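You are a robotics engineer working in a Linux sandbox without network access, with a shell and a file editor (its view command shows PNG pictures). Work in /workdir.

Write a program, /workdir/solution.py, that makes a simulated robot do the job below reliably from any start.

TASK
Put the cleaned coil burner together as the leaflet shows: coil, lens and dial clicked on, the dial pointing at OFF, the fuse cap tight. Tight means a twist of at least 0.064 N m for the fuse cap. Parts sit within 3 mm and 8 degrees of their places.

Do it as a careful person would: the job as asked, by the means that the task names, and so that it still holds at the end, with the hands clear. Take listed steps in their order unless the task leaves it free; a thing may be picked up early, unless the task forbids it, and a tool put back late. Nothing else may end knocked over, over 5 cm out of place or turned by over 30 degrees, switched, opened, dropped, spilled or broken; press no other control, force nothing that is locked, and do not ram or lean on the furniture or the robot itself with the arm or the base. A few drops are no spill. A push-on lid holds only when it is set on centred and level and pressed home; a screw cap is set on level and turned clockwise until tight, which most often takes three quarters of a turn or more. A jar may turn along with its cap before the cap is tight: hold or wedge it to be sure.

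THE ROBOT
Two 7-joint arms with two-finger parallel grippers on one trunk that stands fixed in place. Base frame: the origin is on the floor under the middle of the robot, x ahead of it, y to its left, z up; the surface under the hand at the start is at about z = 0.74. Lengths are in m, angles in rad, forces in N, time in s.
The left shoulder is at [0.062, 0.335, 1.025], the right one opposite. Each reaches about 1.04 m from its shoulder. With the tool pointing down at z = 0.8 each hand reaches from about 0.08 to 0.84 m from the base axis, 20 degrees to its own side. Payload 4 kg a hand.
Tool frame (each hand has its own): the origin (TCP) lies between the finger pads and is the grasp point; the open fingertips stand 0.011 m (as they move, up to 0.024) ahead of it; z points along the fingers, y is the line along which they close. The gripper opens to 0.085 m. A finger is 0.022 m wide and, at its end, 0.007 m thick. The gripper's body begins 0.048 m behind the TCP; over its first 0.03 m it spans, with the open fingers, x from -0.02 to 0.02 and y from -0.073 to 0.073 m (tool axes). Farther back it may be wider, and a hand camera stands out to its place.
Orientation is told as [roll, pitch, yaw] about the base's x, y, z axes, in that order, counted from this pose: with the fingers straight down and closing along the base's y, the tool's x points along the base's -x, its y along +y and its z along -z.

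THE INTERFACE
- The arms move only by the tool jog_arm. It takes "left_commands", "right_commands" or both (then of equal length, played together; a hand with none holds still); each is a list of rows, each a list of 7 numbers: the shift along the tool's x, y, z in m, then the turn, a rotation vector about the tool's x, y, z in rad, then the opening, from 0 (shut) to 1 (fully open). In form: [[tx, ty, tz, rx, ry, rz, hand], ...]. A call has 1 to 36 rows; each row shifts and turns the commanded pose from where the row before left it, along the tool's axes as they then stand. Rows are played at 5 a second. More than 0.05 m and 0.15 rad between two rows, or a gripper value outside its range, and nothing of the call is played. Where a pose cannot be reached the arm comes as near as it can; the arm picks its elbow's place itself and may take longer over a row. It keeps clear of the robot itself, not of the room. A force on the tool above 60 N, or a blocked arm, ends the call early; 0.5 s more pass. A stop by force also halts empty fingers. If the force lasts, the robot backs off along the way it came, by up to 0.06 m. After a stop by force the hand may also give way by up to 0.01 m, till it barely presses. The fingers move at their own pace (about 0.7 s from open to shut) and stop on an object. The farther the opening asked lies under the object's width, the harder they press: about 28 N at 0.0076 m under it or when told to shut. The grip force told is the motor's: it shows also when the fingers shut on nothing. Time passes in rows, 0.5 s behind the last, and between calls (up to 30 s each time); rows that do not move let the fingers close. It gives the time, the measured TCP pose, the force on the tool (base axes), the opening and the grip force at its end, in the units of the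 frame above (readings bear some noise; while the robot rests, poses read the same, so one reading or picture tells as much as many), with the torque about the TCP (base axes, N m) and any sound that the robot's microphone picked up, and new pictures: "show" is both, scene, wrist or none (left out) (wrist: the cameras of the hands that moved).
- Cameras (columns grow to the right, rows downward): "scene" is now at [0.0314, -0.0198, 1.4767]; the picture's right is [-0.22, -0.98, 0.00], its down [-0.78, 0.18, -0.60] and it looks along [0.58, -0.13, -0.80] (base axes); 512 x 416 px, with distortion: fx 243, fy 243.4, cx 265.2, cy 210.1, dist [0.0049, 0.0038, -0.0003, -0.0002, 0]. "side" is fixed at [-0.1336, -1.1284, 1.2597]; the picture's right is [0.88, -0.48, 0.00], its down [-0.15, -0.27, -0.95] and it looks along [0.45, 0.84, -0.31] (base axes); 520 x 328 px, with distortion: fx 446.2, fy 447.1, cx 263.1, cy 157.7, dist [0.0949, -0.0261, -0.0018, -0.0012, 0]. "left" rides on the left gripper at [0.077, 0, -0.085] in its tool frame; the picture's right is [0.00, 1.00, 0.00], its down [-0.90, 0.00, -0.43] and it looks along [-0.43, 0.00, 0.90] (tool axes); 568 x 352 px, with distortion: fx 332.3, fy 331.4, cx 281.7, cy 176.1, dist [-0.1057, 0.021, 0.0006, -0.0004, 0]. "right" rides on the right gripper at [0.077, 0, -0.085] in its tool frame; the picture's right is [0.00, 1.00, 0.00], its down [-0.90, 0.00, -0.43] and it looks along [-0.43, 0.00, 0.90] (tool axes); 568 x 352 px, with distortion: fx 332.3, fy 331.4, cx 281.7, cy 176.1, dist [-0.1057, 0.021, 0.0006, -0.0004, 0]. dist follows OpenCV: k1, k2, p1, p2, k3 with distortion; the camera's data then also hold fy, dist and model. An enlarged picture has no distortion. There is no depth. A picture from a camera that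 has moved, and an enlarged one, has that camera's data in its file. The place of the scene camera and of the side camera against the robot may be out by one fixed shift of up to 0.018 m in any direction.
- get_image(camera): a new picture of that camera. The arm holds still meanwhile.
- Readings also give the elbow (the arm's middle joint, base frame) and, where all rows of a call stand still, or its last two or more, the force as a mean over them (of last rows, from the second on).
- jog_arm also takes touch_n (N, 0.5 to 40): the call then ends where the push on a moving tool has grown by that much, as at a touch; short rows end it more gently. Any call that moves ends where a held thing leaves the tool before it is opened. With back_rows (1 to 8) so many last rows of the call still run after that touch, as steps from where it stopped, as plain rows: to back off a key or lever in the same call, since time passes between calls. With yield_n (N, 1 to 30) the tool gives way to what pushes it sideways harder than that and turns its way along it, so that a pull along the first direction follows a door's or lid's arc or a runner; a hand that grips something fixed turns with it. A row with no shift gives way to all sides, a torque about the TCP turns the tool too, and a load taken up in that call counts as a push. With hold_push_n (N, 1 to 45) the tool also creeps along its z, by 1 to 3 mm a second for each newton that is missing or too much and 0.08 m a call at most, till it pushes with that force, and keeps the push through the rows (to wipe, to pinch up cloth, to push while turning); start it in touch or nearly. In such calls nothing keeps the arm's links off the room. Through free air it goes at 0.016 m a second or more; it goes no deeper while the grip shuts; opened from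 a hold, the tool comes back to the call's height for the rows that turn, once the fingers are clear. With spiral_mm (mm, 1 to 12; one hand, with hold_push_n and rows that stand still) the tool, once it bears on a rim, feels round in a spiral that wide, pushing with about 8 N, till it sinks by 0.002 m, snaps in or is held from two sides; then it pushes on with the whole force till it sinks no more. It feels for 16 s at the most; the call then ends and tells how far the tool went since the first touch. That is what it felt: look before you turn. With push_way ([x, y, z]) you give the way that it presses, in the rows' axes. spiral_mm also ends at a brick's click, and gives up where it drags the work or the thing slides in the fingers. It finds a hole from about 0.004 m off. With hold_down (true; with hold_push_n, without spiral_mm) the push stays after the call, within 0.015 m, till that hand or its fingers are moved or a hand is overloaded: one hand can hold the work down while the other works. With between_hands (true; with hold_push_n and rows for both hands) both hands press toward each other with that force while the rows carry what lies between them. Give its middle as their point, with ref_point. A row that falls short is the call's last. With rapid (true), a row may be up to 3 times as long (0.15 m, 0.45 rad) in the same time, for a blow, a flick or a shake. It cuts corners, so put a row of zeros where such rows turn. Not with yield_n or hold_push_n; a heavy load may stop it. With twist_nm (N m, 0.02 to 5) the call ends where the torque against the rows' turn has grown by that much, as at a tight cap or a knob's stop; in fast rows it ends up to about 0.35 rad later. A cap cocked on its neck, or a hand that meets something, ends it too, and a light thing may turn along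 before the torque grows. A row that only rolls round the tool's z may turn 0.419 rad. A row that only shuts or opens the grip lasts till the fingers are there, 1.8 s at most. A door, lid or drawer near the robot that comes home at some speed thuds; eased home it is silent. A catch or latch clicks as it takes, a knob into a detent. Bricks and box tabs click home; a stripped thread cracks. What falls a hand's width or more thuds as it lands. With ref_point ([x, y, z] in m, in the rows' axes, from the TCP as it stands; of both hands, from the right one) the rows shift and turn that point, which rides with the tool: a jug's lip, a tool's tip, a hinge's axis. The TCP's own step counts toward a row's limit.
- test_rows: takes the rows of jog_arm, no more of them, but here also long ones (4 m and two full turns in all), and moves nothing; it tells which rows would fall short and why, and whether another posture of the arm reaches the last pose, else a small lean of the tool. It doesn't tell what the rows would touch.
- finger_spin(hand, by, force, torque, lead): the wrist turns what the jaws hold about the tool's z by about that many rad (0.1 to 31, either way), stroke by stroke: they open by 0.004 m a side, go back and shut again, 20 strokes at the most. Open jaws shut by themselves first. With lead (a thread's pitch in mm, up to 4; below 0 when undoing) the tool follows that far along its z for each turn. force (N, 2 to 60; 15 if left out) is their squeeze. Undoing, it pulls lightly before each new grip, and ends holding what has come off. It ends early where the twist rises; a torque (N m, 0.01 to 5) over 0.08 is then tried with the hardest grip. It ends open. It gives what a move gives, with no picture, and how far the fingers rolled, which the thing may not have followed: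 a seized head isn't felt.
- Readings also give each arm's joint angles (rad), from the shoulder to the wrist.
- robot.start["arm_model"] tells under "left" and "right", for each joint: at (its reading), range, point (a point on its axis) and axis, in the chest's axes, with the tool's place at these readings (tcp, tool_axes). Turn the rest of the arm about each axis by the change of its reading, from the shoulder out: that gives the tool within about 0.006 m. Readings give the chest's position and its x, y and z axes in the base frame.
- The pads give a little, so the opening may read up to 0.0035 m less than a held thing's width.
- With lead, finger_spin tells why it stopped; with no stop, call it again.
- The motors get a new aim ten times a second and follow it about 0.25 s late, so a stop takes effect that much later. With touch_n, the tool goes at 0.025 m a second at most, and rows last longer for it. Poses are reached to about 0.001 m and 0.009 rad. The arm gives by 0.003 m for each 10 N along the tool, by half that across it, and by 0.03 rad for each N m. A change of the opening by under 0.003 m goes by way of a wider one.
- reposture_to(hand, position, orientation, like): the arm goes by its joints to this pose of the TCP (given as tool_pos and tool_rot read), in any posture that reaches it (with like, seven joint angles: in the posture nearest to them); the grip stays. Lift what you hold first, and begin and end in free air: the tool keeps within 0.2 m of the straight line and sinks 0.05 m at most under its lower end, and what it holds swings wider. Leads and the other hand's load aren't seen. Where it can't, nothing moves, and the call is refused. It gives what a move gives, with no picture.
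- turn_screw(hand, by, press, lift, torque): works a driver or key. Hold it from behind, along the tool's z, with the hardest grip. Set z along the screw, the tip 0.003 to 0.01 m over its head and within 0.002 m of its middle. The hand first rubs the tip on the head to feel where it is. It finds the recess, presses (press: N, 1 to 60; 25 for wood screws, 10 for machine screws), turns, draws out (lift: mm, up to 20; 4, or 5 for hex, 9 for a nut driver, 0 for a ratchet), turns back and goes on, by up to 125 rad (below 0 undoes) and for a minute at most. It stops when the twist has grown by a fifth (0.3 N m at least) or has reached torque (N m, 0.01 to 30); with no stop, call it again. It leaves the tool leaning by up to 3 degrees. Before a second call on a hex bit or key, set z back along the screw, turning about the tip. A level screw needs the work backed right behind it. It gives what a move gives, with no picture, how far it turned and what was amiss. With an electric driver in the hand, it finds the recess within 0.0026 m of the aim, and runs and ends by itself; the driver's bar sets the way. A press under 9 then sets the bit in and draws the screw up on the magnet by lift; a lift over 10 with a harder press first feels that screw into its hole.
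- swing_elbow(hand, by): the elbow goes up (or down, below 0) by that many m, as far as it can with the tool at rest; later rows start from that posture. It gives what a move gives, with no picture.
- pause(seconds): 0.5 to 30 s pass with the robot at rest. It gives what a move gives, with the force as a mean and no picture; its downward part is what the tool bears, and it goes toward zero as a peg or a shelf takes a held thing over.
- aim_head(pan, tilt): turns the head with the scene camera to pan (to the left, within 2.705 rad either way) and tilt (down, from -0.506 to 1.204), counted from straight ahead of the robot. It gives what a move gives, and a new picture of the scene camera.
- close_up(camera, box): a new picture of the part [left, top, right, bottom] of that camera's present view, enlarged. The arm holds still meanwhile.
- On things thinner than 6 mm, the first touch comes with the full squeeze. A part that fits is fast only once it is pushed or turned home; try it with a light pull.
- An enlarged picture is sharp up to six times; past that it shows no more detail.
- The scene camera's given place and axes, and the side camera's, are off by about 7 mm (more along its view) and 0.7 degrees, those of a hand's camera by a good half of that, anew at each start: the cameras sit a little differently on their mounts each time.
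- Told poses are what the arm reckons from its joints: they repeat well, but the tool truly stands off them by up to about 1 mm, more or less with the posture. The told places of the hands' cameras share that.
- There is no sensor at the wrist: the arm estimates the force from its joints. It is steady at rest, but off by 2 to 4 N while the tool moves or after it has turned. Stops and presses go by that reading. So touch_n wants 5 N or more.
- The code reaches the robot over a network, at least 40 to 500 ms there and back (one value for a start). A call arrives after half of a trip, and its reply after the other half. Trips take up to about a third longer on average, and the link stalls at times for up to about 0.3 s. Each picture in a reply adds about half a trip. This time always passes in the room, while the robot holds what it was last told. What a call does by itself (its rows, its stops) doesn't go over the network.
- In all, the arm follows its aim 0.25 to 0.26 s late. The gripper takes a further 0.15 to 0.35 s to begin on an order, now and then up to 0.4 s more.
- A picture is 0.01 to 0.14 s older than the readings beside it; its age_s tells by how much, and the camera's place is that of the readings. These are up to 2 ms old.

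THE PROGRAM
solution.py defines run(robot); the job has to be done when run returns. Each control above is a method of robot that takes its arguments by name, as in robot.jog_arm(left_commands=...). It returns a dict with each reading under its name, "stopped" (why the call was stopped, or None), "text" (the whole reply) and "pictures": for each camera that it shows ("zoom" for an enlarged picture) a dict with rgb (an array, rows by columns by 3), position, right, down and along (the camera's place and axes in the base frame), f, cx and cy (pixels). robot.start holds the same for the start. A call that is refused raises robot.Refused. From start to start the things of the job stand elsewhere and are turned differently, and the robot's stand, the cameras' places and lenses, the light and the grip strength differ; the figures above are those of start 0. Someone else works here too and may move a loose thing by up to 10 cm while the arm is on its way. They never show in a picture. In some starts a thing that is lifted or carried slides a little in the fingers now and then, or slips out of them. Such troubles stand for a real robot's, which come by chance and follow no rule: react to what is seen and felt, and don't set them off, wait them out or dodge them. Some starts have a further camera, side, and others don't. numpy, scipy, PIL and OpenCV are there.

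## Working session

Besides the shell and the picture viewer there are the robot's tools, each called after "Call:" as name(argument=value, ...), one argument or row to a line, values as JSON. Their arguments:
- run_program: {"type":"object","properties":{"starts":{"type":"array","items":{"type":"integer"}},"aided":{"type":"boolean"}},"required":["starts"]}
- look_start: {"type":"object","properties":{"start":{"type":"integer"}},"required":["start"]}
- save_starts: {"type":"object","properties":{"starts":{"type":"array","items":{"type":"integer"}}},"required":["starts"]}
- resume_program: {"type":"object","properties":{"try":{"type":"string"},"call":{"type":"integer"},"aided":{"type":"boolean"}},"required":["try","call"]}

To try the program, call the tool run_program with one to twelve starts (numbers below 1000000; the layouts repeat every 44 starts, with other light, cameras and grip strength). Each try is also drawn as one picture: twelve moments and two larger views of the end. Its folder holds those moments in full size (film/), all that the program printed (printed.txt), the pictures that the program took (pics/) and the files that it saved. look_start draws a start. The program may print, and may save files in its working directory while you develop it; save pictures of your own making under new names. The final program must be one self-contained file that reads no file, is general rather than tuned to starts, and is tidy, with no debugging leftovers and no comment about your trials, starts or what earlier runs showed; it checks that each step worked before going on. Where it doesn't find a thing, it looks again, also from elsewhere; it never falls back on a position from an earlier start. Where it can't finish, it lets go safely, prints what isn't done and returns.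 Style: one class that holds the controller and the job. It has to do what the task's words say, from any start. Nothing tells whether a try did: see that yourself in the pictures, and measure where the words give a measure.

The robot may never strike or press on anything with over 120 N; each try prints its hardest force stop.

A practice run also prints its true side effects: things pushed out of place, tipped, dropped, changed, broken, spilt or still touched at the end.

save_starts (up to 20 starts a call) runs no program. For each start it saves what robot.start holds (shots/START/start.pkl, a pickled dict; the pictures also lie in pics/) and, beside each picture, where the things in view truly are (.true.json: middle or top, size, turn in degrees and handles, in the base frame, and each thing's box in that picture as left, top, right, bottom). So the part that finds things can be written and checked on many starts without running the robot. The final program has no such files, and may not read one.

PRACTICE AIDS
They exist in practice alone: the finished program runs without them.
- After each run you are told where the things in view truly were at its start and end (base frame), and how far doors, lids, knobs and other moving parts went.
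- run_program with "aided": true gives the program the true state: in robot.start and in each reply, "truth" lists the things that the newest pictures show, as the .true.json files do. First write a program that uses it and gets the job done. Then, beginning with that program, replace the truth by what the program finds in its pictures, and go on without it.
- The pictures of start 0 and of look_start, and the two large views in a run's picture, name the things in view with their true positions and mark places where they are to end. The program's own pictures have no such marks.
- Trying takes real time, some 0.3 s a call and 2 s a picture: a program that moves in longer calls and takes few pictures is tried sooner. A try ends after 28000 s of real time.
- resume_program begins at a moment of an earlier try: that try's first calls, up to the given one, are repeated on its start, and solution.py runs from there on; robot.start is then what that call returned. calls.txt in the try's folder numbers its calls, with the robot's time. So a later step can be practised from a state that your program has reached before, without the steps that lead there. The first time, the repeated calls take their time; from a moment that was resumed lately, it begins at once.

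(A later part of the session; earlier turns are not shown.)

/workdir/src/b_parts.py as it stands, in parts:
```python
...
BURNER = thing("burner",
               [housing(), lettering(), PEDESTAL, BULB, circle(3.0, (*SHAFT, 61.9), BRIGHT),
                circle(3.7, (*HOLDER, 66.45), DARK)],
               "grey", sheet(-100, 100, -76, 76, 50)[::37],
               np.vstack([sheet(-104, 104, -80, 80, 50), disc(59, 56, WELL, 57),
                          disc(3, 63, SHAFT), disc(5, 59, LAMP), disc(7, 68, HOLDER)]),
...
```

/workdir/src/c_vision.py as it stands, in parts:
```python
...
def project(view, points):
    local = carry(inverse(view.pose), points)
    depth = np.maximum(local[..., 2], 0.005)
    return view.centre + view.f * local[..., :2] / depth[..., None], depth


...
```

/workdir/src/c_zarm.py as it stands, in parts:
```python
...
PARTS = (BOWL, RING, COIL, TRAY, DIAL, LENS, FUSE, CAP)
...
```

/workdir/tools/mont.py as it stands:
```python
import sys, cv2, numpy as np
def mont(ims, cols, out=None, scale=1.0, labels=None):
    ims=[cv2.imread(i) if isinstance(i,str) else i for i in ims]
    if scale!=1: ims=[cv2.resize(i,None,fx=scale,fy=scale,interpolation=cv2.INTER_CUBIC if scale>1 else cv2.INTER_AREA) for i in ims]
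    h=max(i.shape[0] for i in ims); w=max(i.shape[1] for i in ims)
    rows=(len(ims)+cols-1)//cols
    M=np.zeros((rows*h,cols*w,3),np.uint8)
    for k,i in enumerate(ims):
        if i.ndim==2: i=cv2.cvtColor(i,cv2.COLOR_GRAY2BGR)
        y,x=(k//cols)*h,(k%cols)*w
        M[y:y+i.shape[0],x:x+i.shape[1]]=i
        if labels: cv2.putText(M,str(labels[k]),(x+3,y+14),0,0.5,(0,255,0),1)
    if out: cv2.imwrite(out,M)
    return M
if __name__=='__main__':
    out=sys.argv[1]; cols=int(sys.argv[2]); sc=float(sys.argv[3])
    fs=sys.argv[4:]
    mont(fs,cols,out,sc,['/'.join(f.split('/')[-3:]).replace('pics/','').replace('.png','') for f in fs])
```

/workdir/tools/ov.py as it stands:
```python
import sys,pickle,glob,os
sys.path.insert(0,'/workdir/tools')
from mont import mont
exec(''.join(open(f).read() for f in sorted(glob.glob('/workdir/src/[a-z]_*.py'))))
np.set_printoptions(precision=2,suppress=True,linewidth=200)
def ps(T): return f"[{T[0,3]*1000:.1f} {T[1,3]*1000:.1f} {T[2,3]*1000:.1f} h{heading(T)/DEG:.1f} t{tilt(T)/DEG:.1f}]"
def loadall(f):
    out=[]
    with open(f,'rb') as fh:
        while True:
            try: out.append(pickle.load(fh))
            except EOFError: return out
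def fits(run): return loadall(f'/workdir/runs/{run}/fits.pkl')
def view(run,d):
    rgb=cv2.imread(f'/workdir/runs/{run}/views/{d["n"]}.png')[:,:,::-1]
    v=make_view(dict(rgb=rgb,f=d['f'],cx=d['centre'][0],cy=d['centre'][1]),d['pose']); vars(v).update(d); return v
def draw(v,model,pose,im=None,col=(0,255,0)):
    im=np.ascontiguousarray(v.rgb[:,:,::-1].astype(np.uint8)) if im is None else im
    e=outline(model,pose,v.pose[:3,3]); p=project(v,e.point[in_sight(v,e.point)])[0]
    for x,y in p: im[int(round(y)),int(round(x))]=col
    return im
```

Call:
run_program(
  starts=[10,14,16,18,19,5],
  aided=true,
)

```text
start 10: the program ran to its end; ended at 107 s after 62 calls; force stops 0; side effects: none; picture: runs/010_start10/film.png
truly, at the start (base frame, m): drip bowl middle [0.323, 0.183, 0.759], turned -36.0 degrees; trim ring middle [0.521, 0.204, 0.755], turned -90.0 degrees; fuse middle [0.331, -0.131, 0.766], turned -90.0 degrees; crumb tray middle [0.395, -0.18, 0.762], turned -85.0 degrees; heating coil middle [0.529, -0.158, 0.76], turned -78.0 degrees; heat dial middle [0.278, -0.004, 0.757], turned -21.0 degrees; lamp lens middle [0.256, 0.081, 0.747], turned -117.0 degrees; fuse cap middle [0.364, -0.067, 0.763], turned 134.0 degrees; sesame tin middle [0.556, -0.36, 0.759], turned -82.0 degrees; coil burner middle [0.502, 0.004, 0.784], turned -90.0 degrees; starch packet middle [0.471, -0.403, 0.758], turned -85.0 degrees; bamboo board middle [0.451, 0.004, 0.752], turned -90.0 degrees; mirin flask middle [0.391, -0.405, 0.756], turned -94.0 degrees; ginger tin middle [0.561, -0.44, 0.76], turned -102.0 degrees; tamari flask middle [0.316, -0.405, 0.756], turned -87.0 degrees; burner leaflet middle [0.821, -0.058, 0.873],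 turned -89.0 degrees
truly, at the end (base frame, m): drip bowl middle [0.323, 0.183, 0.759], turned -36.0 degrees; trim ring middle [0.521, 0.204, 0.755], turned -90.0 degrees; fuse middle [0.331, -0.131, 0.766], turned -90.0 degrees; crumb tray middle [0.395, -0.18, 0.762], turned -85.0 degrees; heating coil middle [0.529, -0.158, 0.76], turned -78.0 degrees; heat dial middle [0.278, -0.004, 0.757], turned -21.0 degrees; lamp lens middle [0.256, 0.081, 0.747], turned -117.0 degrees; fuse cap middle [0.364, -0.067, 0.763], turned 134.0 degrees; coil burner middle [0.502, 0.004, 0.784], turned -90.0 degrees; bamboo board middle [0.451, 0.004, 0.752], turned -90.0 degrees; dinner tray middle [0.394, 0.484, 0.749], turned -90.0 degrees; tamari flask middle [0.316, -0.405, 0.756], turned -87.0 degrees; blue napkin middle [0.594, 0.454, 0.761], its own corners [[0.541, 0.568, 0.741], [0.585, 0.464, 0.741], [0.635, 0.358, 0.741], [0.639, 0.51, 0.742]], 21% lying open; mirin flask middle [0.391, -0.405, 0.756], turned -94.0 degrees; green teacup middle [0.674, 0.139, 0.773], turned -90.0 degrees; sesame tin middle [0.556, -0.36, 0.759], turned -82.0 degrees
truly, parts that move: brown carton left bottom flap turns from 90 (shut) to 0 (open) degrees: 0 at the start, 0 to 0 on the way, 0 at the end; brown carton left wall turns from 90 (shut) to 0 (open) degrees: 2 at the start, 2 to 2 on the way, 2 at the end; brown carton front bottom flap turns from 90 (shut) to 0 (open) degrees: 0 at the start, 0 to 0 on the way, 0 at the end

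start 14: the program ran to its end; ended at 122 s after 65 calls; force stops 0; side effects: none; picture: runs/010_start14/film.png
truly, at the start (base frame, m): drip bowl middle [0.341, 0.236, 0.759], turned -44.0 degrees; trim ring middle [0.521, 0.254, 0.755], turned -90.0 degrees; fuse middle [0.331, -0.081, 0.766], turned -90.0 degrees; crumb tray middle [0.406, -0.178, 0.762], turned -90.0 degrees; heating coil middle [0.531, -0.171, 0.76], turned 27.0 degrees; heat dial middle [0.333, 0.054, 0.76], turned -35.0 degrees; lamp lens middle [0.299, 0.126, 0.757], turned -55.0 degrees; fuse cap middle [0.255, 0.04, 0.751], turned 86.0 degrees; yellow shaker middle [0.661, 0.339, 0.766], turned -90.0 degrees; white cruet middle [0.666, 0.269, 0.778], turned -50.0 degrees; coil burner middle [0.502, 0.054, 0.784], turned -90.0 degrees; green teacup middle [0.674, 0.189, 0.773], turned -90.0 degrees; blue napkin middle [0.594, 0.504, 0.761], its own corners [[0.541, 0.618, 0.741], [0.585, 0.514, 0.741], [0.635, 0.408, 0.741], [0.639, 0.56, 0.742]], 21% lying open; bamboo board middle [0.451, 0.054, 0.752], turned -90.0 degrees; dinner tray middle [0.394, 0.534, 0.749], turned -90.0 degrees; sesame tin middle [0.556, -0.31, 0.759], turned -82.0 degrees
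truly, at the end (base frame, m): drip bowl middle [0.341, 0.236, 0.759], turned -44.0 degrees; trim ring middle [0.521, 0.254, 0.755], turned -90.0 degrees; fuse middle [0.331, -0.081, 0.766], turned -90.0 degrees; crumb tray middle [0.406, -0.178, 0.762], turned -90.0 degrees; heating coil middle [0.531, -0.171, 0.76], turned 27.0 degrees; heat dial middle [0.333, 0.054, 0.76], turned -35.0 degrees; lamp lens middle [0.299, 0.126, 0.757], turned -55.0 degrees; fuse cap middle [0.255, 0.04, 0.751], turned 86.0 degrees; bamboo board middle [0.451, 0.054, 0.752], turned -90.0 degrees; coil burner middle [0.502, 0.054, 0.784], turned -90.0 degrees; dinner tray middle [0.394, 0.534, 0.749], turned -90.0 degrees; blue napkin middle [0.594, 0.504, 0.761], its own corners [[0.541, 0.618, 0.741], [0.585, 0.514, 0.741], [0.635, 0.408, 0.741], [0.639, 0.56, 0.742]], 21% lying open; yellow shaker middle [0.661, 0.339, 0.766], turned -90.0 degrees; white cruet middle [0.666, 0.269, 0.778], turned -50.0 degrees
truly, parts that move: brown carton left bottom flap turns from 90 (shut) to 0 (open) degrees: 0 at the start, 0 to 0 on the way, 0 at the end; brown carton left wall turns from 90 (shut) to 0 (open) degrees: 2 at the start, 2 to 2 on the way, 2 at the end; brown carton front bottom flap turns from 90 (shut) to 0 (open) degrees: 0 at the start, 0 to 0 on the way, 0 at the end

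start 16: the program ran to its end; ended at 104 s after 62 calls; force stops 0; side effects: none; picture: runs/010_start16/film.png
truly, at the start (base frame, m): drip bowl middle [0.257, 0.156, 0.759], turned 97.0 degrees; trim ring middle [0.459, 0.192, 0.755], turned 83.0 degrees; fuse middle [0.281, -0.181, 0.766], turned -90.0 degrees; crumb tray middle [0.344, -0.276, 0.762], turned 87.0 degrees; heating coil middle [0.488, -0.265, 0.76], turned 68.0 degrees; heat dial middle [0.213, -0.005, 0.75], turned -44.0 degrees; lamp lens middle [0.385, 0.064, 0.757], turned 117.0 degrees; fuse cap middle [0.198, -0.063, 0.751], turned 94.0 degrees; sesame tin middle [0.506, -0.41, 0.759], turned -82.0 degrees; starch packet middle [0.421, -0.453, 0.758], turned -85.0 degrees; coil burner middle [0.452, -0.046, 0.784], turned -90.0 degrees; mirin flask middle [0.341, -0.455, 0.756], turned -94.0 degrees; white cruet middle [0.616, 0.169, 0.778], turned -50.0 degrees; ginger tin middle [0.511, -0.49, 0.76], turned -102.0 degrees; green teacup middle [0.624, 0.089, 0.773], turned -90.0 degrees; yellow shaker middle [0.611, 0.239, 0.766], turned -90.0 degrees
truly, at the end (base frame, m): drip bowl middle [0.257, 0.156, 0.759], turned 97.0 degrees; trim ring middle [0.459, 0.192, 0.755], turned 83.0 degrees; fuse middle [0.281, -0.181, 0.766], turned -90.0 degrees; crumb tray middle [0.344, -0.276, 0.762], turned 87.0 degrees; heating coil middle [0.488, -0.265, 0.76], turned 68.0 degrees; heat dial middle [0.213, -0.005, 0.75], turned -44.0 degrees; lamp lens middle [0.385, 0.064, 0.757], turned 117.0 degrees; fuse cap middle [0.198, -0.063, 0.751], turned 94.0 degrees; bamboo board middle [0.401, -0.046, 0.752], turned -90.0 degrees; coil burner middle [0.452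, -0.046, 0.784], turned -90.0 degrees; dinner tray middle [0.344, 0.434, 0.749], turned -90.0 degrees; blue napkin middle [0.544, 0.404, 0.761], its own corners [[0.491, 0.518, 0.741], [0.535, 0.414, 0.741], [0.585, 0.308, 0.741], [0.589, 0.46, 0.742]], 21% lying open; yellow shaker middle [0.611, 0.239, 0.766], turned -90.0 degrees
truly, parts that move: brown carton left wall turns from 90 (shut) to 0 (open) degrees: 2 at the start, 2 to 2 on the way, 2 at the end; brown carton left top flap turns from 90 (shut) to 0 (open) degrees: 0 at the start, 0 to 0 on the way, 0 at the end; brown carton front top flap turns from 90 (shut) to 0 (open) degrees: 0 at the start, 0 to 0 on the way, 0 at the end

start 18: the program ran to its end; ended at 115 s after 65 calls; force stops 0; side effects: none; picture: runs/010_start18/film.png
truly, at the start (base frame, m): drip bowl middle [0.352, 0.284, 0.759], turned 25.0 degrees; trim ring middle [0.542, 0.228, 0.755], turned -176.0 degrees; fuse middle [0.331, -0.081, 0.766], turned -90.0 degrees; crumb tray middle [0.387, -0.206, 0.762], turned 78.0 degrees; heating coil middle [0.543, -0.161, 0.76], turned -104.0 degrees; heat dial middle [0.276, 0.091, 0.756], turned 8.0 degrees; lamp lens middle [0.289, 0.142, 0.757], turned -173.0 degrees; fuse cap middle [0.321, -0.043, 0.763], turned 27.0 degrees; white cruet middle [0.666, 0.269, 0.778], turned -50.0 degrees; yellow shaker middle [0.661, 0.339, 0.766], turned -90.0 degrees; dinner tray middle [0.394, 0.534, 0.749], turned -90.0 degrees; coil burner middle [0.502, 0.054, 0.784], turned -90.0 degrees; green teacup middle [0.674, 0.189, 0.773], turned -90.0 degrees; blue napkin middle [0.594, 0.504, 0.761], its own corners [[0.541, 0.618, 0.741], [0.585, 0.514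, 0.741], [0.635, 0.408, 0.741], [0.639, 0.56, 0.742]], 21% lying open; sesame tin middle [0.556, -0.31, 0.759], turned -82.0 degrees; bamboo board middle [0.451, 0.054, 0.752], turned -90.0 degrees
truly, at the end (base frame, m): drip bowl middle [0.352, 0.284, 0.759], turned 25.0 degrees; trim ring middle [0.542, 0.228, 0.755], turned -176.0 degrees; fuse middle [0.331, -0.081, 0.766], turned -90.0 degrees; crumb tray middle [0.387, -0.206, 0.762], turned 78.0 degrees; heating coil middle [0.543, -0.161, 0.76], turned -104.0 degrees; heat dial middle [0.276, 0.091, 0.756], turned 8.0 degrees; lamp lens middle [0.289, 0.142, 0.757], turned -173.0 degrees; fuse cap middle [0.321, -0.043, 0.763], turned 27.0 degrees; bamboo board middle [0.451, 0.054, 0.752], turned -90.0 degrees; coil burner middle [0.502, 0.054, 0.784], turned -90.0 degrees; dinner tray middle [0.394, 0.534, 0.749], turned -90.0 degrees; tamari flask middle [0.316, -0.355, 0.756], turned -87.0 degrees; mirin flask middle [0.391, -0.355, 0.756], turned -94.0 degrees; blue napkin middle [0.594, 0.504, 0.761], its own corners [[0.541, 0.618, 0.741], [0.585, 0.514, 0.741], [0.635, 0.408, 0.741], [0.639, 0.56, 0.742]], 21% lying open; starch packet middle [0.471, -0.353, 0.758], turned -85.0 degrees; sesame tin middle [0.556, -0.31, 0.759], turned -82.0 degrees
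truly, parts that move: brown carton left bottom flap turns from 90 (shut) to 0 (open) degrees: 0 at the start, 0 to 0 on the way, 0 at the end; brown carton left wall turns from 90 (shut) to 0 (open) degrees: 2 at the start, 2 to 2 on the way, 2 at the end; brown carton front bottom flap turns from 90 (shut) to 0 (open) degrees: 0 at the start, 0 to 0 on the way, 0 at the end

start 19: the program ran to its end; ended at 146 s after 65 calls; force stops 0; side effects: none; picture: runs/010_start19/film.png
truly, at the start (base frame, m): drip bowl middle [0.426, 0.276, 0.759], turned -163.0 degrees; trim ring middle [0.621, 0.304, 0.755], turned -90.0 degrees; fuse middle [0.431, -0.031, 0.766], turned -90.0 degrees; crumb tray middle [0.452, -0.126, 0.762], turned 44.0 degrees; heating coil middle [0.645, -0.098, 0.76], turned -60.0 degrees; heat dial middle [0.373, 0.136, 0.755], turned -108.0 degrees; lamp lens middle [0.431, 0.174, 0.757], turned -90.0 degrees; fuse cap middle [0.459, 0.048, 0.763], turned -114.0 degrees; coil burner middle [0.602, 0.104, 0.784], turned -90.0 degrees; bamboo board middle [0.551, 0.104, 0.752], turned -90.0 degrees; white cruet middle [0.766, 0.319, 0.778], turned -50.0 degrees; dinner tray middle [0.494, 0.584, 0.749], turned -90.0 degrees; yellow shaker middle [0.761, 0.389, 0.766], turned -90.0 degrees; green teacup middle [0.774, 0.239, 0.773], turned -90.0 degrees; mirin flask middle [0.491, -0.305, 0.756], turned -94.0 degrees; tamari flask middle [0.416, -0.305, 0.756], turned -87.0 degrees
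truly, at the end (base frame, m): drip bowl middle [0.426, 0.276, 0.759], turned -163.0 degrees; trim ring middle [0.621, 0.304, 0.755], turned -90.0 degrees; fuse middle [0.431, -0.031, 0.766], turned -90.0 degrees; crumb tray middle [0.452, -0.126, 0.762], turned 44.0 degrees; heating coil middle [0.645, -0.098, 0.76], turned -60.0 degrees; heat dial middle [0.373, 0.136, 0.755], turned -108.0 degrees; lamp lens middle [0.431, 0.174, 0.757], turned -90.0 degrees; fuse cap middle [0.459, 0.048, 0.763], turned -114.0 degrees; coil burner middle [0.602, 0.104, 0.784], turned -90.0 degrees; bamboo board middle [0.551, 0.104, 0.752], turned -90.0 degrees; dinner tray middle [0.494, 0.584, 0.749], turned -90.0 degrees; tamari flask middle [0.416, -0.305, 0.756], turned -87.0 degrees; mirin flask middle [0.491, -0.305, 0.756], turned -94.0 degrees; green teacup middle [0.774, 0.239, 0.773], turned -90.0 degrees; sesame tin middle [0.656, -0.26, 0.759], turned -82.0 degrees; starch packet middle [0.571, -0.303, 0.758], turned -85.0 degrees
truly, parts that move: brown carton left bottom flap turns from 90 (shut) to 0 (open) degrees: 0 at the start, 0 to 0 on the way, 0 at the end; brown carton front bottom flap turns from 90 (shut) to 0 (open) degrees: 0 at the start, 0 to 0 on the way, 0 at the end; brown carton left wall turns from 90 (shut) to 0 (open) degrees: 2 at the start, 2 to 2 on the way, 2 at the end

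start 5: the program ran to its end; ended at 116 s after 61 calls; force stops 0; side effects: none; picture: runs/010_start5/film.png
truly, at the start (base frame, m): drip bowl middle [0.339, 0.155, 0.759], turned -92.0 degrees; trim ring middle [0.521, 0.104, 0.755], turned -90.0 degrees; fuse middle [0.331, -0.231, 0.766], turned -90.0 degrees; crumb tray middle [0.34, -0.362, 0.762], turned -70.0 degrees; heating coil middle [0.519, -0.338, 0.76], turned 71.0 degrees; heat dial middle [0.289, -0.124, 0.76], turned -93.0 degrees; lamp lens middle [0.294, -0.033, 0.757], turned -15.0 degrees; fuse cap middle [0.353, -0.198, 0.763], turned -117.0 degrees; coil burner middle [0.502, -0.096, 0.784], turned -90.0 degrees; bamboo board middle [0.451, -0.096, 0.752], turned -90.0 degrees; white cruet middle [0.666, 0.119, 0.778], turned -50.0 degrees; green teacup middle [0.674, 0.039, 0.773], turned -90.0 degrees; yellow shaker middle [0.661, 0.189, 0.766], turned -90.0 degrees; mirin flask middle [0.391, -0.505, 0.756], turned -94.0 degrees; starch packet middle [0.471, -0.503, 0.758], turned -85.0 degrees; sesame tin middle [0.556, -0.46, 0.759], turned -82.0 degrees
truly, at the end (base frame, m): drip bowl middle [0.339, 0.155, 0.759], turned -92.0 degrees; trim ring middle [0.521, 0.104, 0.755], turned -90.0 degrees; fuse middle [0.331, -0.231, 0.766], turned -90.0 degrees; crumb tray middle [0.34, -0.362, 0.762], turned -70.0 degrees; heating coil middle [0.519, -0.338, 0.76], turned 71.0 degrees; heat dial middle [0.289, -0.124, 0.76], turned -93.0 degrees; lamp lens middle [0.294, -0.033, 0.757], turned -15.0 degrees; fuse cap middle [0.353, -0.198, 0.763], turned -117.0 degrees; coil burner middle [0.502, -0.096, 0.784], turned -90.0 degrees; bamboo board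 middle [0.451, -0.096, 0.752], turned -90.0 degrees; dinner tray middle [0.394, 0.384, 0.749], turned -90.0 degrees; tamari flask middle [0.316, -0.505, 0.756], turned -87.0 degrees; mirin flask middle [0.391, -0.505, 0.756], turned -94.0 degrees; blue napkin middle [0.594, 0.354, 0.761], its own corners [[0.541, 0.468, 0.741], [0.585, 0.364, 0.741], [0.635, 0.258, 0.741], [0.639, 0.41, 0.742]], 21% lying open; starch packet middle [0.471, -0.503, 0.758], turned -85.0 degrees; sesame tin middle [0.556, -0.46, 0.759], turned -82.0 degrees
```

```bash
cd /workdir; for s in 10 14; do echo == $s; grep -h "CAND\|REC\|FAIL\|CAL\|scene err" runs/010_start$s/trace.txt | cut -c1-150; done; tail -8 runs/010_start10/trace.txt | grep -v "^[0-9]" | cut -c1-900
```

```text
== 10
  CAND burner 0.84 err(8.0 3.5 -10.0 t0 h0) 0.56 err(33.0 -21.5 -10.0 t0 h90) 0.52 err(33.0 26.0 -10.0 t0 h-90)
  CAL left 0.89 [ 3.75  4.52 -2.88  0.43 -0.83 -6.84]
  CAND burner 0.86 err(-2.0 1.0 -10.0 t0 h0) 0.52 err(25.5 -21.5 -10.0 t0 h90) 0.49 err(25.5 23.5 -10.0 t0 h-90)
  REC 17 burner [500.5 4.2 748.4 h-0.2 t0.0] 0.81 err(-1.5 0.2 -1.6 t0 h-0) 1.1s
  CAND drip bowl 0.93 err(-5.5 2.0 -1.1 t0) 0.85 err(192.0 -180.5 48.9 t0) 0.71 err(204.5 -340.5 -1.1 t0)
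  CAND trim ring 0.88 err(-1.0 3.5 -1.1 t0) 0.70 err(1.5 -201.5 48.9 t0) 0.48 err(-163.5 -609.0 -1.1 t0)
  CAND heating coil 0.83 err(-0.7 -4.7 -2.1 t0 h3) 0.44 err(-18.7 170.3 47.9 t0 h-102) 0.38 err(-216.3 -241.7 -2.1 t0 h-12)
  CAND crumb tray 0.90 err(-7.5 -2.5 -1.6 t0 h1) 0.63 err(-127.5 -187.5 -1.6 t0 h169) 0.61 err(-62.5 -190.0 -1.6 t0 h175)
  CAND heat dial 0.87 err(235.1 6.7 57.4 t33 h-2) 0.87 err(-10.4 -1.4 1.2 t33 h-69) 0.81 err(288.6 -373.0 7.4 t33 h10)
  CAND lamp lens 0.80 err(-7.1 0.2 8.7 t0) 0.58 err(468.0 160.0 9.8 t0) 0.50 err(224.0 277.0 9.7 t0)
  CAND fuse 0.86 err(-11.0 -287.4 -14.8 t0) 0.85 err(69.6 -283.9 -14.8 t0) 0.79 err(70.7 71.5 35.5 t0)
  CAND fuse cap 0.93 err(-3.3 -3.0 -1.1 t0) 0.54 err(240.2 490.8 -3.1 t0) 0.53 err(284.9 446.3 -3.0 t0)
scene err [0.59 3.59 0.  ]
  CAND drip bowl 0.82 err(-3.0 -0.5 -1.1 t0) 0.39 err(9.5 -75.5 -1.1 t0)
  REC 29 drip bowl [321.3 183.3 749.2 h-0.0 t0.0] 0.91 err(-1.7 0.3 -0.3 t0) 0.3s
  CAND trim ring 0.84 err(-1.0 -1.5 -1.1 t0) 0.28 err(151.5 -31.5 -1.1 t0)
  REC 32 trim ring [519.3 203.9 748.8 h0.0 t0.0] 0.98 err(-1.7 -0.1 -0.7 t0) 0.3s
  CAL right 0.99 [-0.98  0.14  3.44 -2.65 -4.6   2.81]
  CAND heating coil 0.72 err(-0.7 0.3 -2.1 t0 h3) 0.26 err(-139.2 -27.8 -2.1 t0 h-87) 0.25 err(-132.3 8.6 -2.1 t0 h-132)
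  REC 42 heating coil [530.6 -156.1 750.3 h11.8 t0.0] 0.91 err(-0.2 -0.7 -0.2 t0 h-0) 0.6s
  CAND crumb tray 0.92 err(-2.5 2.5 -1.6 t0 h1) 0.50 err(-2.5 -25.0 -1.6 t0 h-5) 0.49 err(-52.5 -155.0 -1.6 t0 h-95)
  REC 45 crumb tray [399.7 -237.7 748.3 h5.0 t0.0] 0.89 err(-0.2 -1.0 -1.7 t0 h-0) 0.7s
  CAND heat dial 0.89 err(244.5 13.4 51.2 t33 h-69) 0.66 err(138.5 -47.0 57.4 t33 h10) 0.63 err(138.5 73.8 57.4 t33 h-54)
  REC 48 heat dial [522.3 6.1 811.0 h-95.6 t21.8] 0.56 err(242.9 13.5 63.1 t33 h-165) 1.6s
  CAND lamp lens 0.75 err(-2.1 0.2 8.7 t0) 0.17 err(10.9 -94.9 9.9 t0) 0.13 err(-30.2 36.2 9.7 t0)
  REC 51 lamp lens [256.0 80.6 740.2 h-2.4 t0.0] 0.97 err(-0.0 -0.4 0.4 t0) 0.7s
  CAND fuse 0.84 err(62.8 -265.2 -14.8 t0) 0.79 err(-20.4 -266.4 -14.8 t0) 0.68 err(-15.7 -301.5 -14.4 t0)
  REC 54 fuse [403.0 -393.6 748.5 h-0.2 t38.8] 0.55 err(62.0 -262.5 -5.0 t0) 1.9s
  REC 55 fuse [321.3 -394.3 751.9 h4.6 t27.9] 0.64 err(-16.5 -260.0 0.0 t0) 1.5s
  CAND fuse cap 0.87 err(-0.8 0.8 -1.1 t0) 0.20 err(120.7 -87.3 -3.0 t0) 0.17 err(46.6 -59.2 -3.0 t0)
  REC 58 fuse cap [363.9 -67.5 750.6 h0.3 t0.0] 0.91 err(0.0 -0.4 1.1 t0) 0.6s
== 14
  CAND burner 0.82 err(10.5 3.5 -10.0 t0 h0) 0.52 err(35.5 26.0 -10.0 t0 h-90) 0.50 err(33.0 -19.0 -10.0 t0 h90)
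  CAL left 0.87 [ 0.98  3.66  0.64  8.85 -1.13  0.56]
  CAND burner 0.90 err(0.5 1.0 -10.0 t0 h0) 0.51 err(25.5 23.5 -10.0 t0 h-90) 0.47 err(25.5 -19.0 -10.0 t0 h90)
  REC 17 burner [502.4 54.2 749.7 h-0.1 t0.0] 0.83 err(0.4 0.2 -0.3 t0 h-0) 1.6s
  CAND drip bowl 0.90 err(-1.0 6.5 0.2 t0) 0.81 err(174.0 -181.0 50.2 t0) 0.74 err(184.0 -411.0 0.2 t0)
  CAND trim ring 0.85 err(1.5 6.0 0.2 t0) 0.67 err(4.0 -199.0 50.2 t0) 0.51 err(-178.5 -586.5 0.2 t0)
  CAND heating coil 0.87 err(-0.4 -2.4 -0.8 t0 h3) 0.45 err(-29.1 230.2 49.2 t0 h-147) 0.44 err(-73.3 -178.7 -0.8 t0 h-117)
  CAND crumb tray 0.90 err(-3.5 -2.0 -0.3 t0 h0) 0.66 err(-73.5 -139.5 -0.3 t0 h-180) 0.64 err(336.5 -22.0 -0.3 t0 h0)
  CAND heat dial 0.90 err(-0.9 2.4 -0.6 t0 h-55) 0.85 err(181.4 0.9 55.6 t0 h-122) 0.78 err(233.6 -374.8 5.7 t0 h24)
  CAND lamp lens 0.84 err(-2.0 4.3 -0.1 t0) 0.65 err(17.0 -539.1 1.0 t0) 0.56 err(428.0 173.0 1.0 t0)
  CAND fuse 0.86 err(-9.8 -279.1 -13.5 t0) 0.84 err(252.5 -331.5 -13.1 t0) 0.83 err(69.6 -276.7 -13.3 t0)
  CAND fuse cap 0.88 err(-6.4 0.8 10.2 t90) 0.49 err(396.4 392.8 10.3 t90) 0.28 err(66.3 399.3 10.1 t90)
scene err [1.39 0.43 0.  ]
  CAND drip bowl 0.86 err(-1.0 1.5 0.2 t0) 0.35 err(21.5 -18.5 0.2 t0)
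  REC 29 drip bowl [341.2 236.2 750.2 h-0.0 t0.0] 0.96 err(0.2 0.2 0.7 t0) 0.4s
  CAND trim ring 0.85 err(1.5 -1.5 0.2 t0) 0.26 err(-98.5 158.5 0.2 t0)
  REC 32 trim ring [521.1 254.6 749.9 h-0.0 t0.0] 1.00 err(0.1 0.6 0.4 t0) 0.1s
  CAL right 0.98 [ 8.91 -1.67 -9.69  0.73 -5.45 -2.65]
  CAND heating coil 0.76 err(2.1 0.1 -0.8 t0 h3) 0.30 err(24.2 -151.2 -0.8 t0 h-117) 0.29 err(-1.2 -141.8 -0.8 t0 h63)
  REC 42 heating coil [529.5 -170.1 750.3 h116.6 t0.0] 0.93 err(1.5 -0.1 -0.2 t0 h-0) 1.0s
  CAND crumb tray 0.89 err(-1.0 5.5 -0.3 t0 h0) 0.62 err(-113.5 -129.5 -0.3 t0 h174) 0.59 err(-78.5 -112.0 -0.3 t0 h84)
  REC 45 crumb tray [406.2 -235.1 749.6 h-0.2 t0.0] 0.99 err(0.4 -0.1 -0.4 t0 h-0) 2.5s
  CAND heat dial 0.88 err(1.8 -1.6 -0.6 t0 h-55) 0.81 err(-122.9 -115.5 5.7 t0 h24) 0.66 err(74.2 62.8 55.6 t0 h-55)
  REC 48 heat dial [333.6 53.7 749.2 h54.8 t0.0] 0.94 err(0.6 -0.3 -1.1 t0 h-0) 1.9s
  CAND lamp lens 0.89 err(-0.0 0.2 -0.1 t0) 0.17 err(28.6 -74.7 1.1 t0) 0.13 err(-109.2 85.4 1.2 t0)
  REC 53 lamp lens [299.5 126.6 748.9 h0.5 t0.0] 0.98 err(0.5 0.6 -0.8 t0) 0.5s
  CAND fuse 0.85 err(65.1 -266.2 -13.3 t0) 0.84 err(-18.0 -266.2 -13.5 t0) 0.84 err(-18.0 -227.6 -13.1 t0)
  REC 58 fuse [396.7 -339.8 748.8 h0.4 t0.0] 0.58 err(65.7 -258.8 -1.2 t0) 0.9s
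  CAND fuse cap 0.89 err(-2.6 2.1 10.2 t90) 0.22 err(83.0 13.6 10.1 t90)
  REC 61 fuse cap [242.1 40.8 751.1 h90.2 t92.2] 0.84 err(0.5 -0.2 -0.5 t90) 0.3s
{'stopped': None, 'text': 'every row is in reach', 'every row is in reach': '', 'pictures': {}}
{'stopped': None, 'text': 'right hand would fall short: row 2, 3 (row 2: joint 4 at its end (1 is at the shoulder); short by 0.052 m and 0.0 rad; no clear posture reaches the last pose from here)', 'right hand would fall short': 'row 2, 3 (row 2: joint 4 at its end (1 is at the shoulder); short by 0.052 m and 0.0 rad; no clear posture reaches the last pose from here)', 'pictures': {}}
{'stopped': None, 'text': 'every row is in reach', 'every row is in reach': '', 'pictures': {}}
{'stopped': None, 'text': 'right hand would fall short: row 3 (row 3: joint 4, 6 at its end (1 is at the shoulder); short by 0.074 m and 0.454 rad; no clear posture reaches the last pose from here; it does with the tool turned by [0.524, -0.07, 0.0] rad about the base axes)', 'right hand would fall short': 'row 3 (row 3: joint 4, 6 at its end (1 is at the shoulder); short by 0.074 m and 0.454 rad; no clear posture reaches the last pose from here; it does with the tool turned by [0.524, -0.07, 0.0] rad about the base axes)', 'pictures': {}}
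```

```bash
cd /workdir && cat >> tools/ov.py <<'E'
def log(run): return loadall(f'/workdir/runs/{run}/log.pkl')
_view=view
def view(run,d):
    v=_view(run,d)
    if v.mask.ndim==1 or v.mask.shape[1]==1: v.mask=cv2.imdecode(v.mask,0)
    return v
BY={p.name:p for p in PARTS+(BURNER,)}
def tr(e,name): return e['truth'].get({'burner':'coil burner'}.get(name,name))
def crop(v,pt,r,size=200):
    p,d=project(v,np.array(pt,float)); R=v.f*r/d; M=np.array([[size/2/R,0,size/2-p[0]*size/2/R],[0,size/2/R,size/2-p[1]*size/2/R]])
    return cv2.warpAffine(np.ascontiguousarray(v.rgb[:,:,::-1].astype(np.uint8)),M,(size,size),flags=cv2.INTER_CUBIC)
E
python3 - <<'E'
exec(open('/workdir/tools/ov.py').read())
ims=[]
for name in ('fuse','heat dial'):
  for s in (10,14,16,18,19,5):
    run=f'010_start{s}'; L=log(run); t=tr(L[-1],name)['centre']
    c=[e for e in L if e['kind']=='cand' and e['part']==name and 'tool' not in e['view']]
    e=min(c,key=lambda e:np.abs(e['spot'][:2]-t[:2]).max()); ims.append(crop(view(run,e['view']),t,.04))
  for s in (10,14,16,18,19,5):
    run=f'010_start{s}'; L=log(run); t=tr(L[-1],name)['centre']
    c=[e for e in L if e['kind']=='cand' and 'tool' in e['view']]
    e=min(c,key=lambda e:np.abs(e['spot'][:2]-t[:2]).max()); ims.append(crop(view(run,e['view']),t,.03))
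for s in (10,14,16,18,19,5):
    run=f'010_start{s}'; L=log(run); e=[e for e in L if e['kind']=='rec' and e['part']=='fuse cap'][-1]; ims.append(crop(view(run,e['view']),tr(e,'fuse cap')['centre'],.025))
mont(ims,6,'v/a.png')
E
grep -h "REC.*\(dial\|fuse\|lens\)" runs/010_start{16,18,19,5}/trace.txt | cut -c1-120; grep -h "CAL\|REC.*burner" runs/010_start*/trace.txt | cut -c1-100
```

```text
  REC 48 heat dial [213.3 -5.0 739.7 h46.1 t0.0] 0.92 err(0.3 0.0 -0.5 t0 h0) 0.8s
  REC 51 lamp lens [385.3 64.4 750.4 h1.8 t0.0] 1.00 err(0.3 0.4 0.6 t0) 0.8s
  REC 54 fuse [496.4 -391.7 753.7 h12.3 t90.0] 0.52 err(218.8 -226.3 -12.3 t0) 2.7s
  REC 55 fuse [511.1 -502.8 756.2 h-1.4 t27.4] 0.61 err(231.0 -314.5 4.4 t0) 1.1s
  REC 58 fuse cap [184.3 -63.1 754.1 h-85.5 t90.0] 0.89 err(-0.3 0.9 3.1 t90) 0.5s
  REC 48 heat dial [281.3 90.8 746.7 h96.2 t27.7] 0.81 err(0.7 -0.3 -0.7 t28 h-2) 1.5s
  REC 53 lamp lens [289.3 143.3 749.2 h0.3 t0.0] 1.00 err(0.3 1.3 -0.6 t0) 0.5s
  REC 58 fuse [296.8 -312.2 750.2 h-85.0 t90.0] 0.72 err(-18.3 -229.8 -15.8 t0) 0.8s
  REC 61 fuse cap [321.2 -42.9 750.5 h1.4 t0.0] 1.00 err(0.3 0.1 1.0 t0) 0.6s
  REC 50 heat dial [376.0 137.2 746.2 h-20.6 t22.6] 0.86 err(-0.8 1.2 0.2 t23 h-3) 0.8s
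  REC 53 lamp lens [430.4 174.9 749.2 h-0.5 t0.0] 0.98 err(-0.5 0.9 -0.5 t0) 0.7s
  REC 58 fuse [397.6 -262.2 751.4 h-86.0 t90.0] 0.75 err(-17.4 -230.1 -14.6 t0) 1.4s
  REC 61 fuse cap [459.2 48.0 750.4 h5.1 t0.0] 0.98 err(0.3 0.0 0.9 t0) 0.6s
  REC 48 heat dial [289.1 -124.8 750.0 h-2.9 t0.0] 0.96 err(0.1 -0.8 -0.3 t0 h0) 0.8s
  REC 51 lamp lens [294.3 -33.7 749.5 h1.3 t0.0] 0.97 err(0.3 -0.7 -0.3 t0) 0.4s
  REC 54 fuse [396.7 -119.6 806.3 h-92.1 t90.0] 0.56 err(81.7 110.8 40.3 t0) 1.0s
  REC 57 fuse cap [352.9 -198.5 750.4 h1.6 t0.0] 0.97 err(-0.1 -0.5 0.9 t0) 0.6s
  CAL left 0.89 [ 3.75  4.52 -2.88  0.43 -0.83 -6.84]
  REC 17 burner [500.5 4.2 748.4 h-0.2 t0.0] 0.81 err(-1.5 0.2 -1.6 t0 h-0) 1.1s
  CAL right 0.99 [-0.98  0.14  3.44 -2.65 -4.6   2.81]
  CAL left 0.87 [ 0.98  3.66  0.64  8.85 -1.13  0.56]
  REC 17 burner [502.4 54.2 749.7 h-0.1 t0.0] 0.83 err(0.4 0.2 -0.3 t0 h-0) 1.6s
  CAL right 0.98 [ 8.91 -1.67 -9.69  0.73 -5.45 -2.65]
  CAL right 0.98 [ 1.99  2.7   5.63 -0.7  -2.46  2.46]
  REC 17 burner [452.0 -45.4 750.0 h-0.1 t0.0] 0.86 err(0.0 0.6 -0.0 t0 h-0) 1.5s
  CAL left 0.96 [-0.41 -3.77 -2.5   0.57 -0.07  1.74]
  CAL left 0.88 [-3.22  1.13  3.86 -0.82  2.63  1.03]
  REC 17 burner [501.9 54.4 750.2 h-0.2 t0.0] 0.81 err(-0.1 0.4 0.2 t0 h-0) 3.8s
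  CAL right 0.99 [ 1.    1.66  6.28 -3.05  0.26 -1.97]
  CAL left 0.88 [ 0.29  0.59  0.75  1.43  1.   -3.93]
  REC 17 burner [601.8 104.5 750.7 h0.2 t0.0] 0.88 err(-0.2 0.4 0.7 t0 h0) 0.9s
  CAL right 0.99 [-0.57  1.11 -5.23  0.99 -0.23 -8.24]
  CAL right 0.99 [ 2.12 -1.   -8.78  0.31  2.67  1.39]
  REC 17 burner [501.4 -96.0 749.7 h-0.1 t0.0] 0.85 err(-0.6 -0.0 -0.3 t0 h-0) 3.0s
  CAL left 0.97 [ 3.54 -2.03  1.08 -4.43 -2.79 -5.  ]
```

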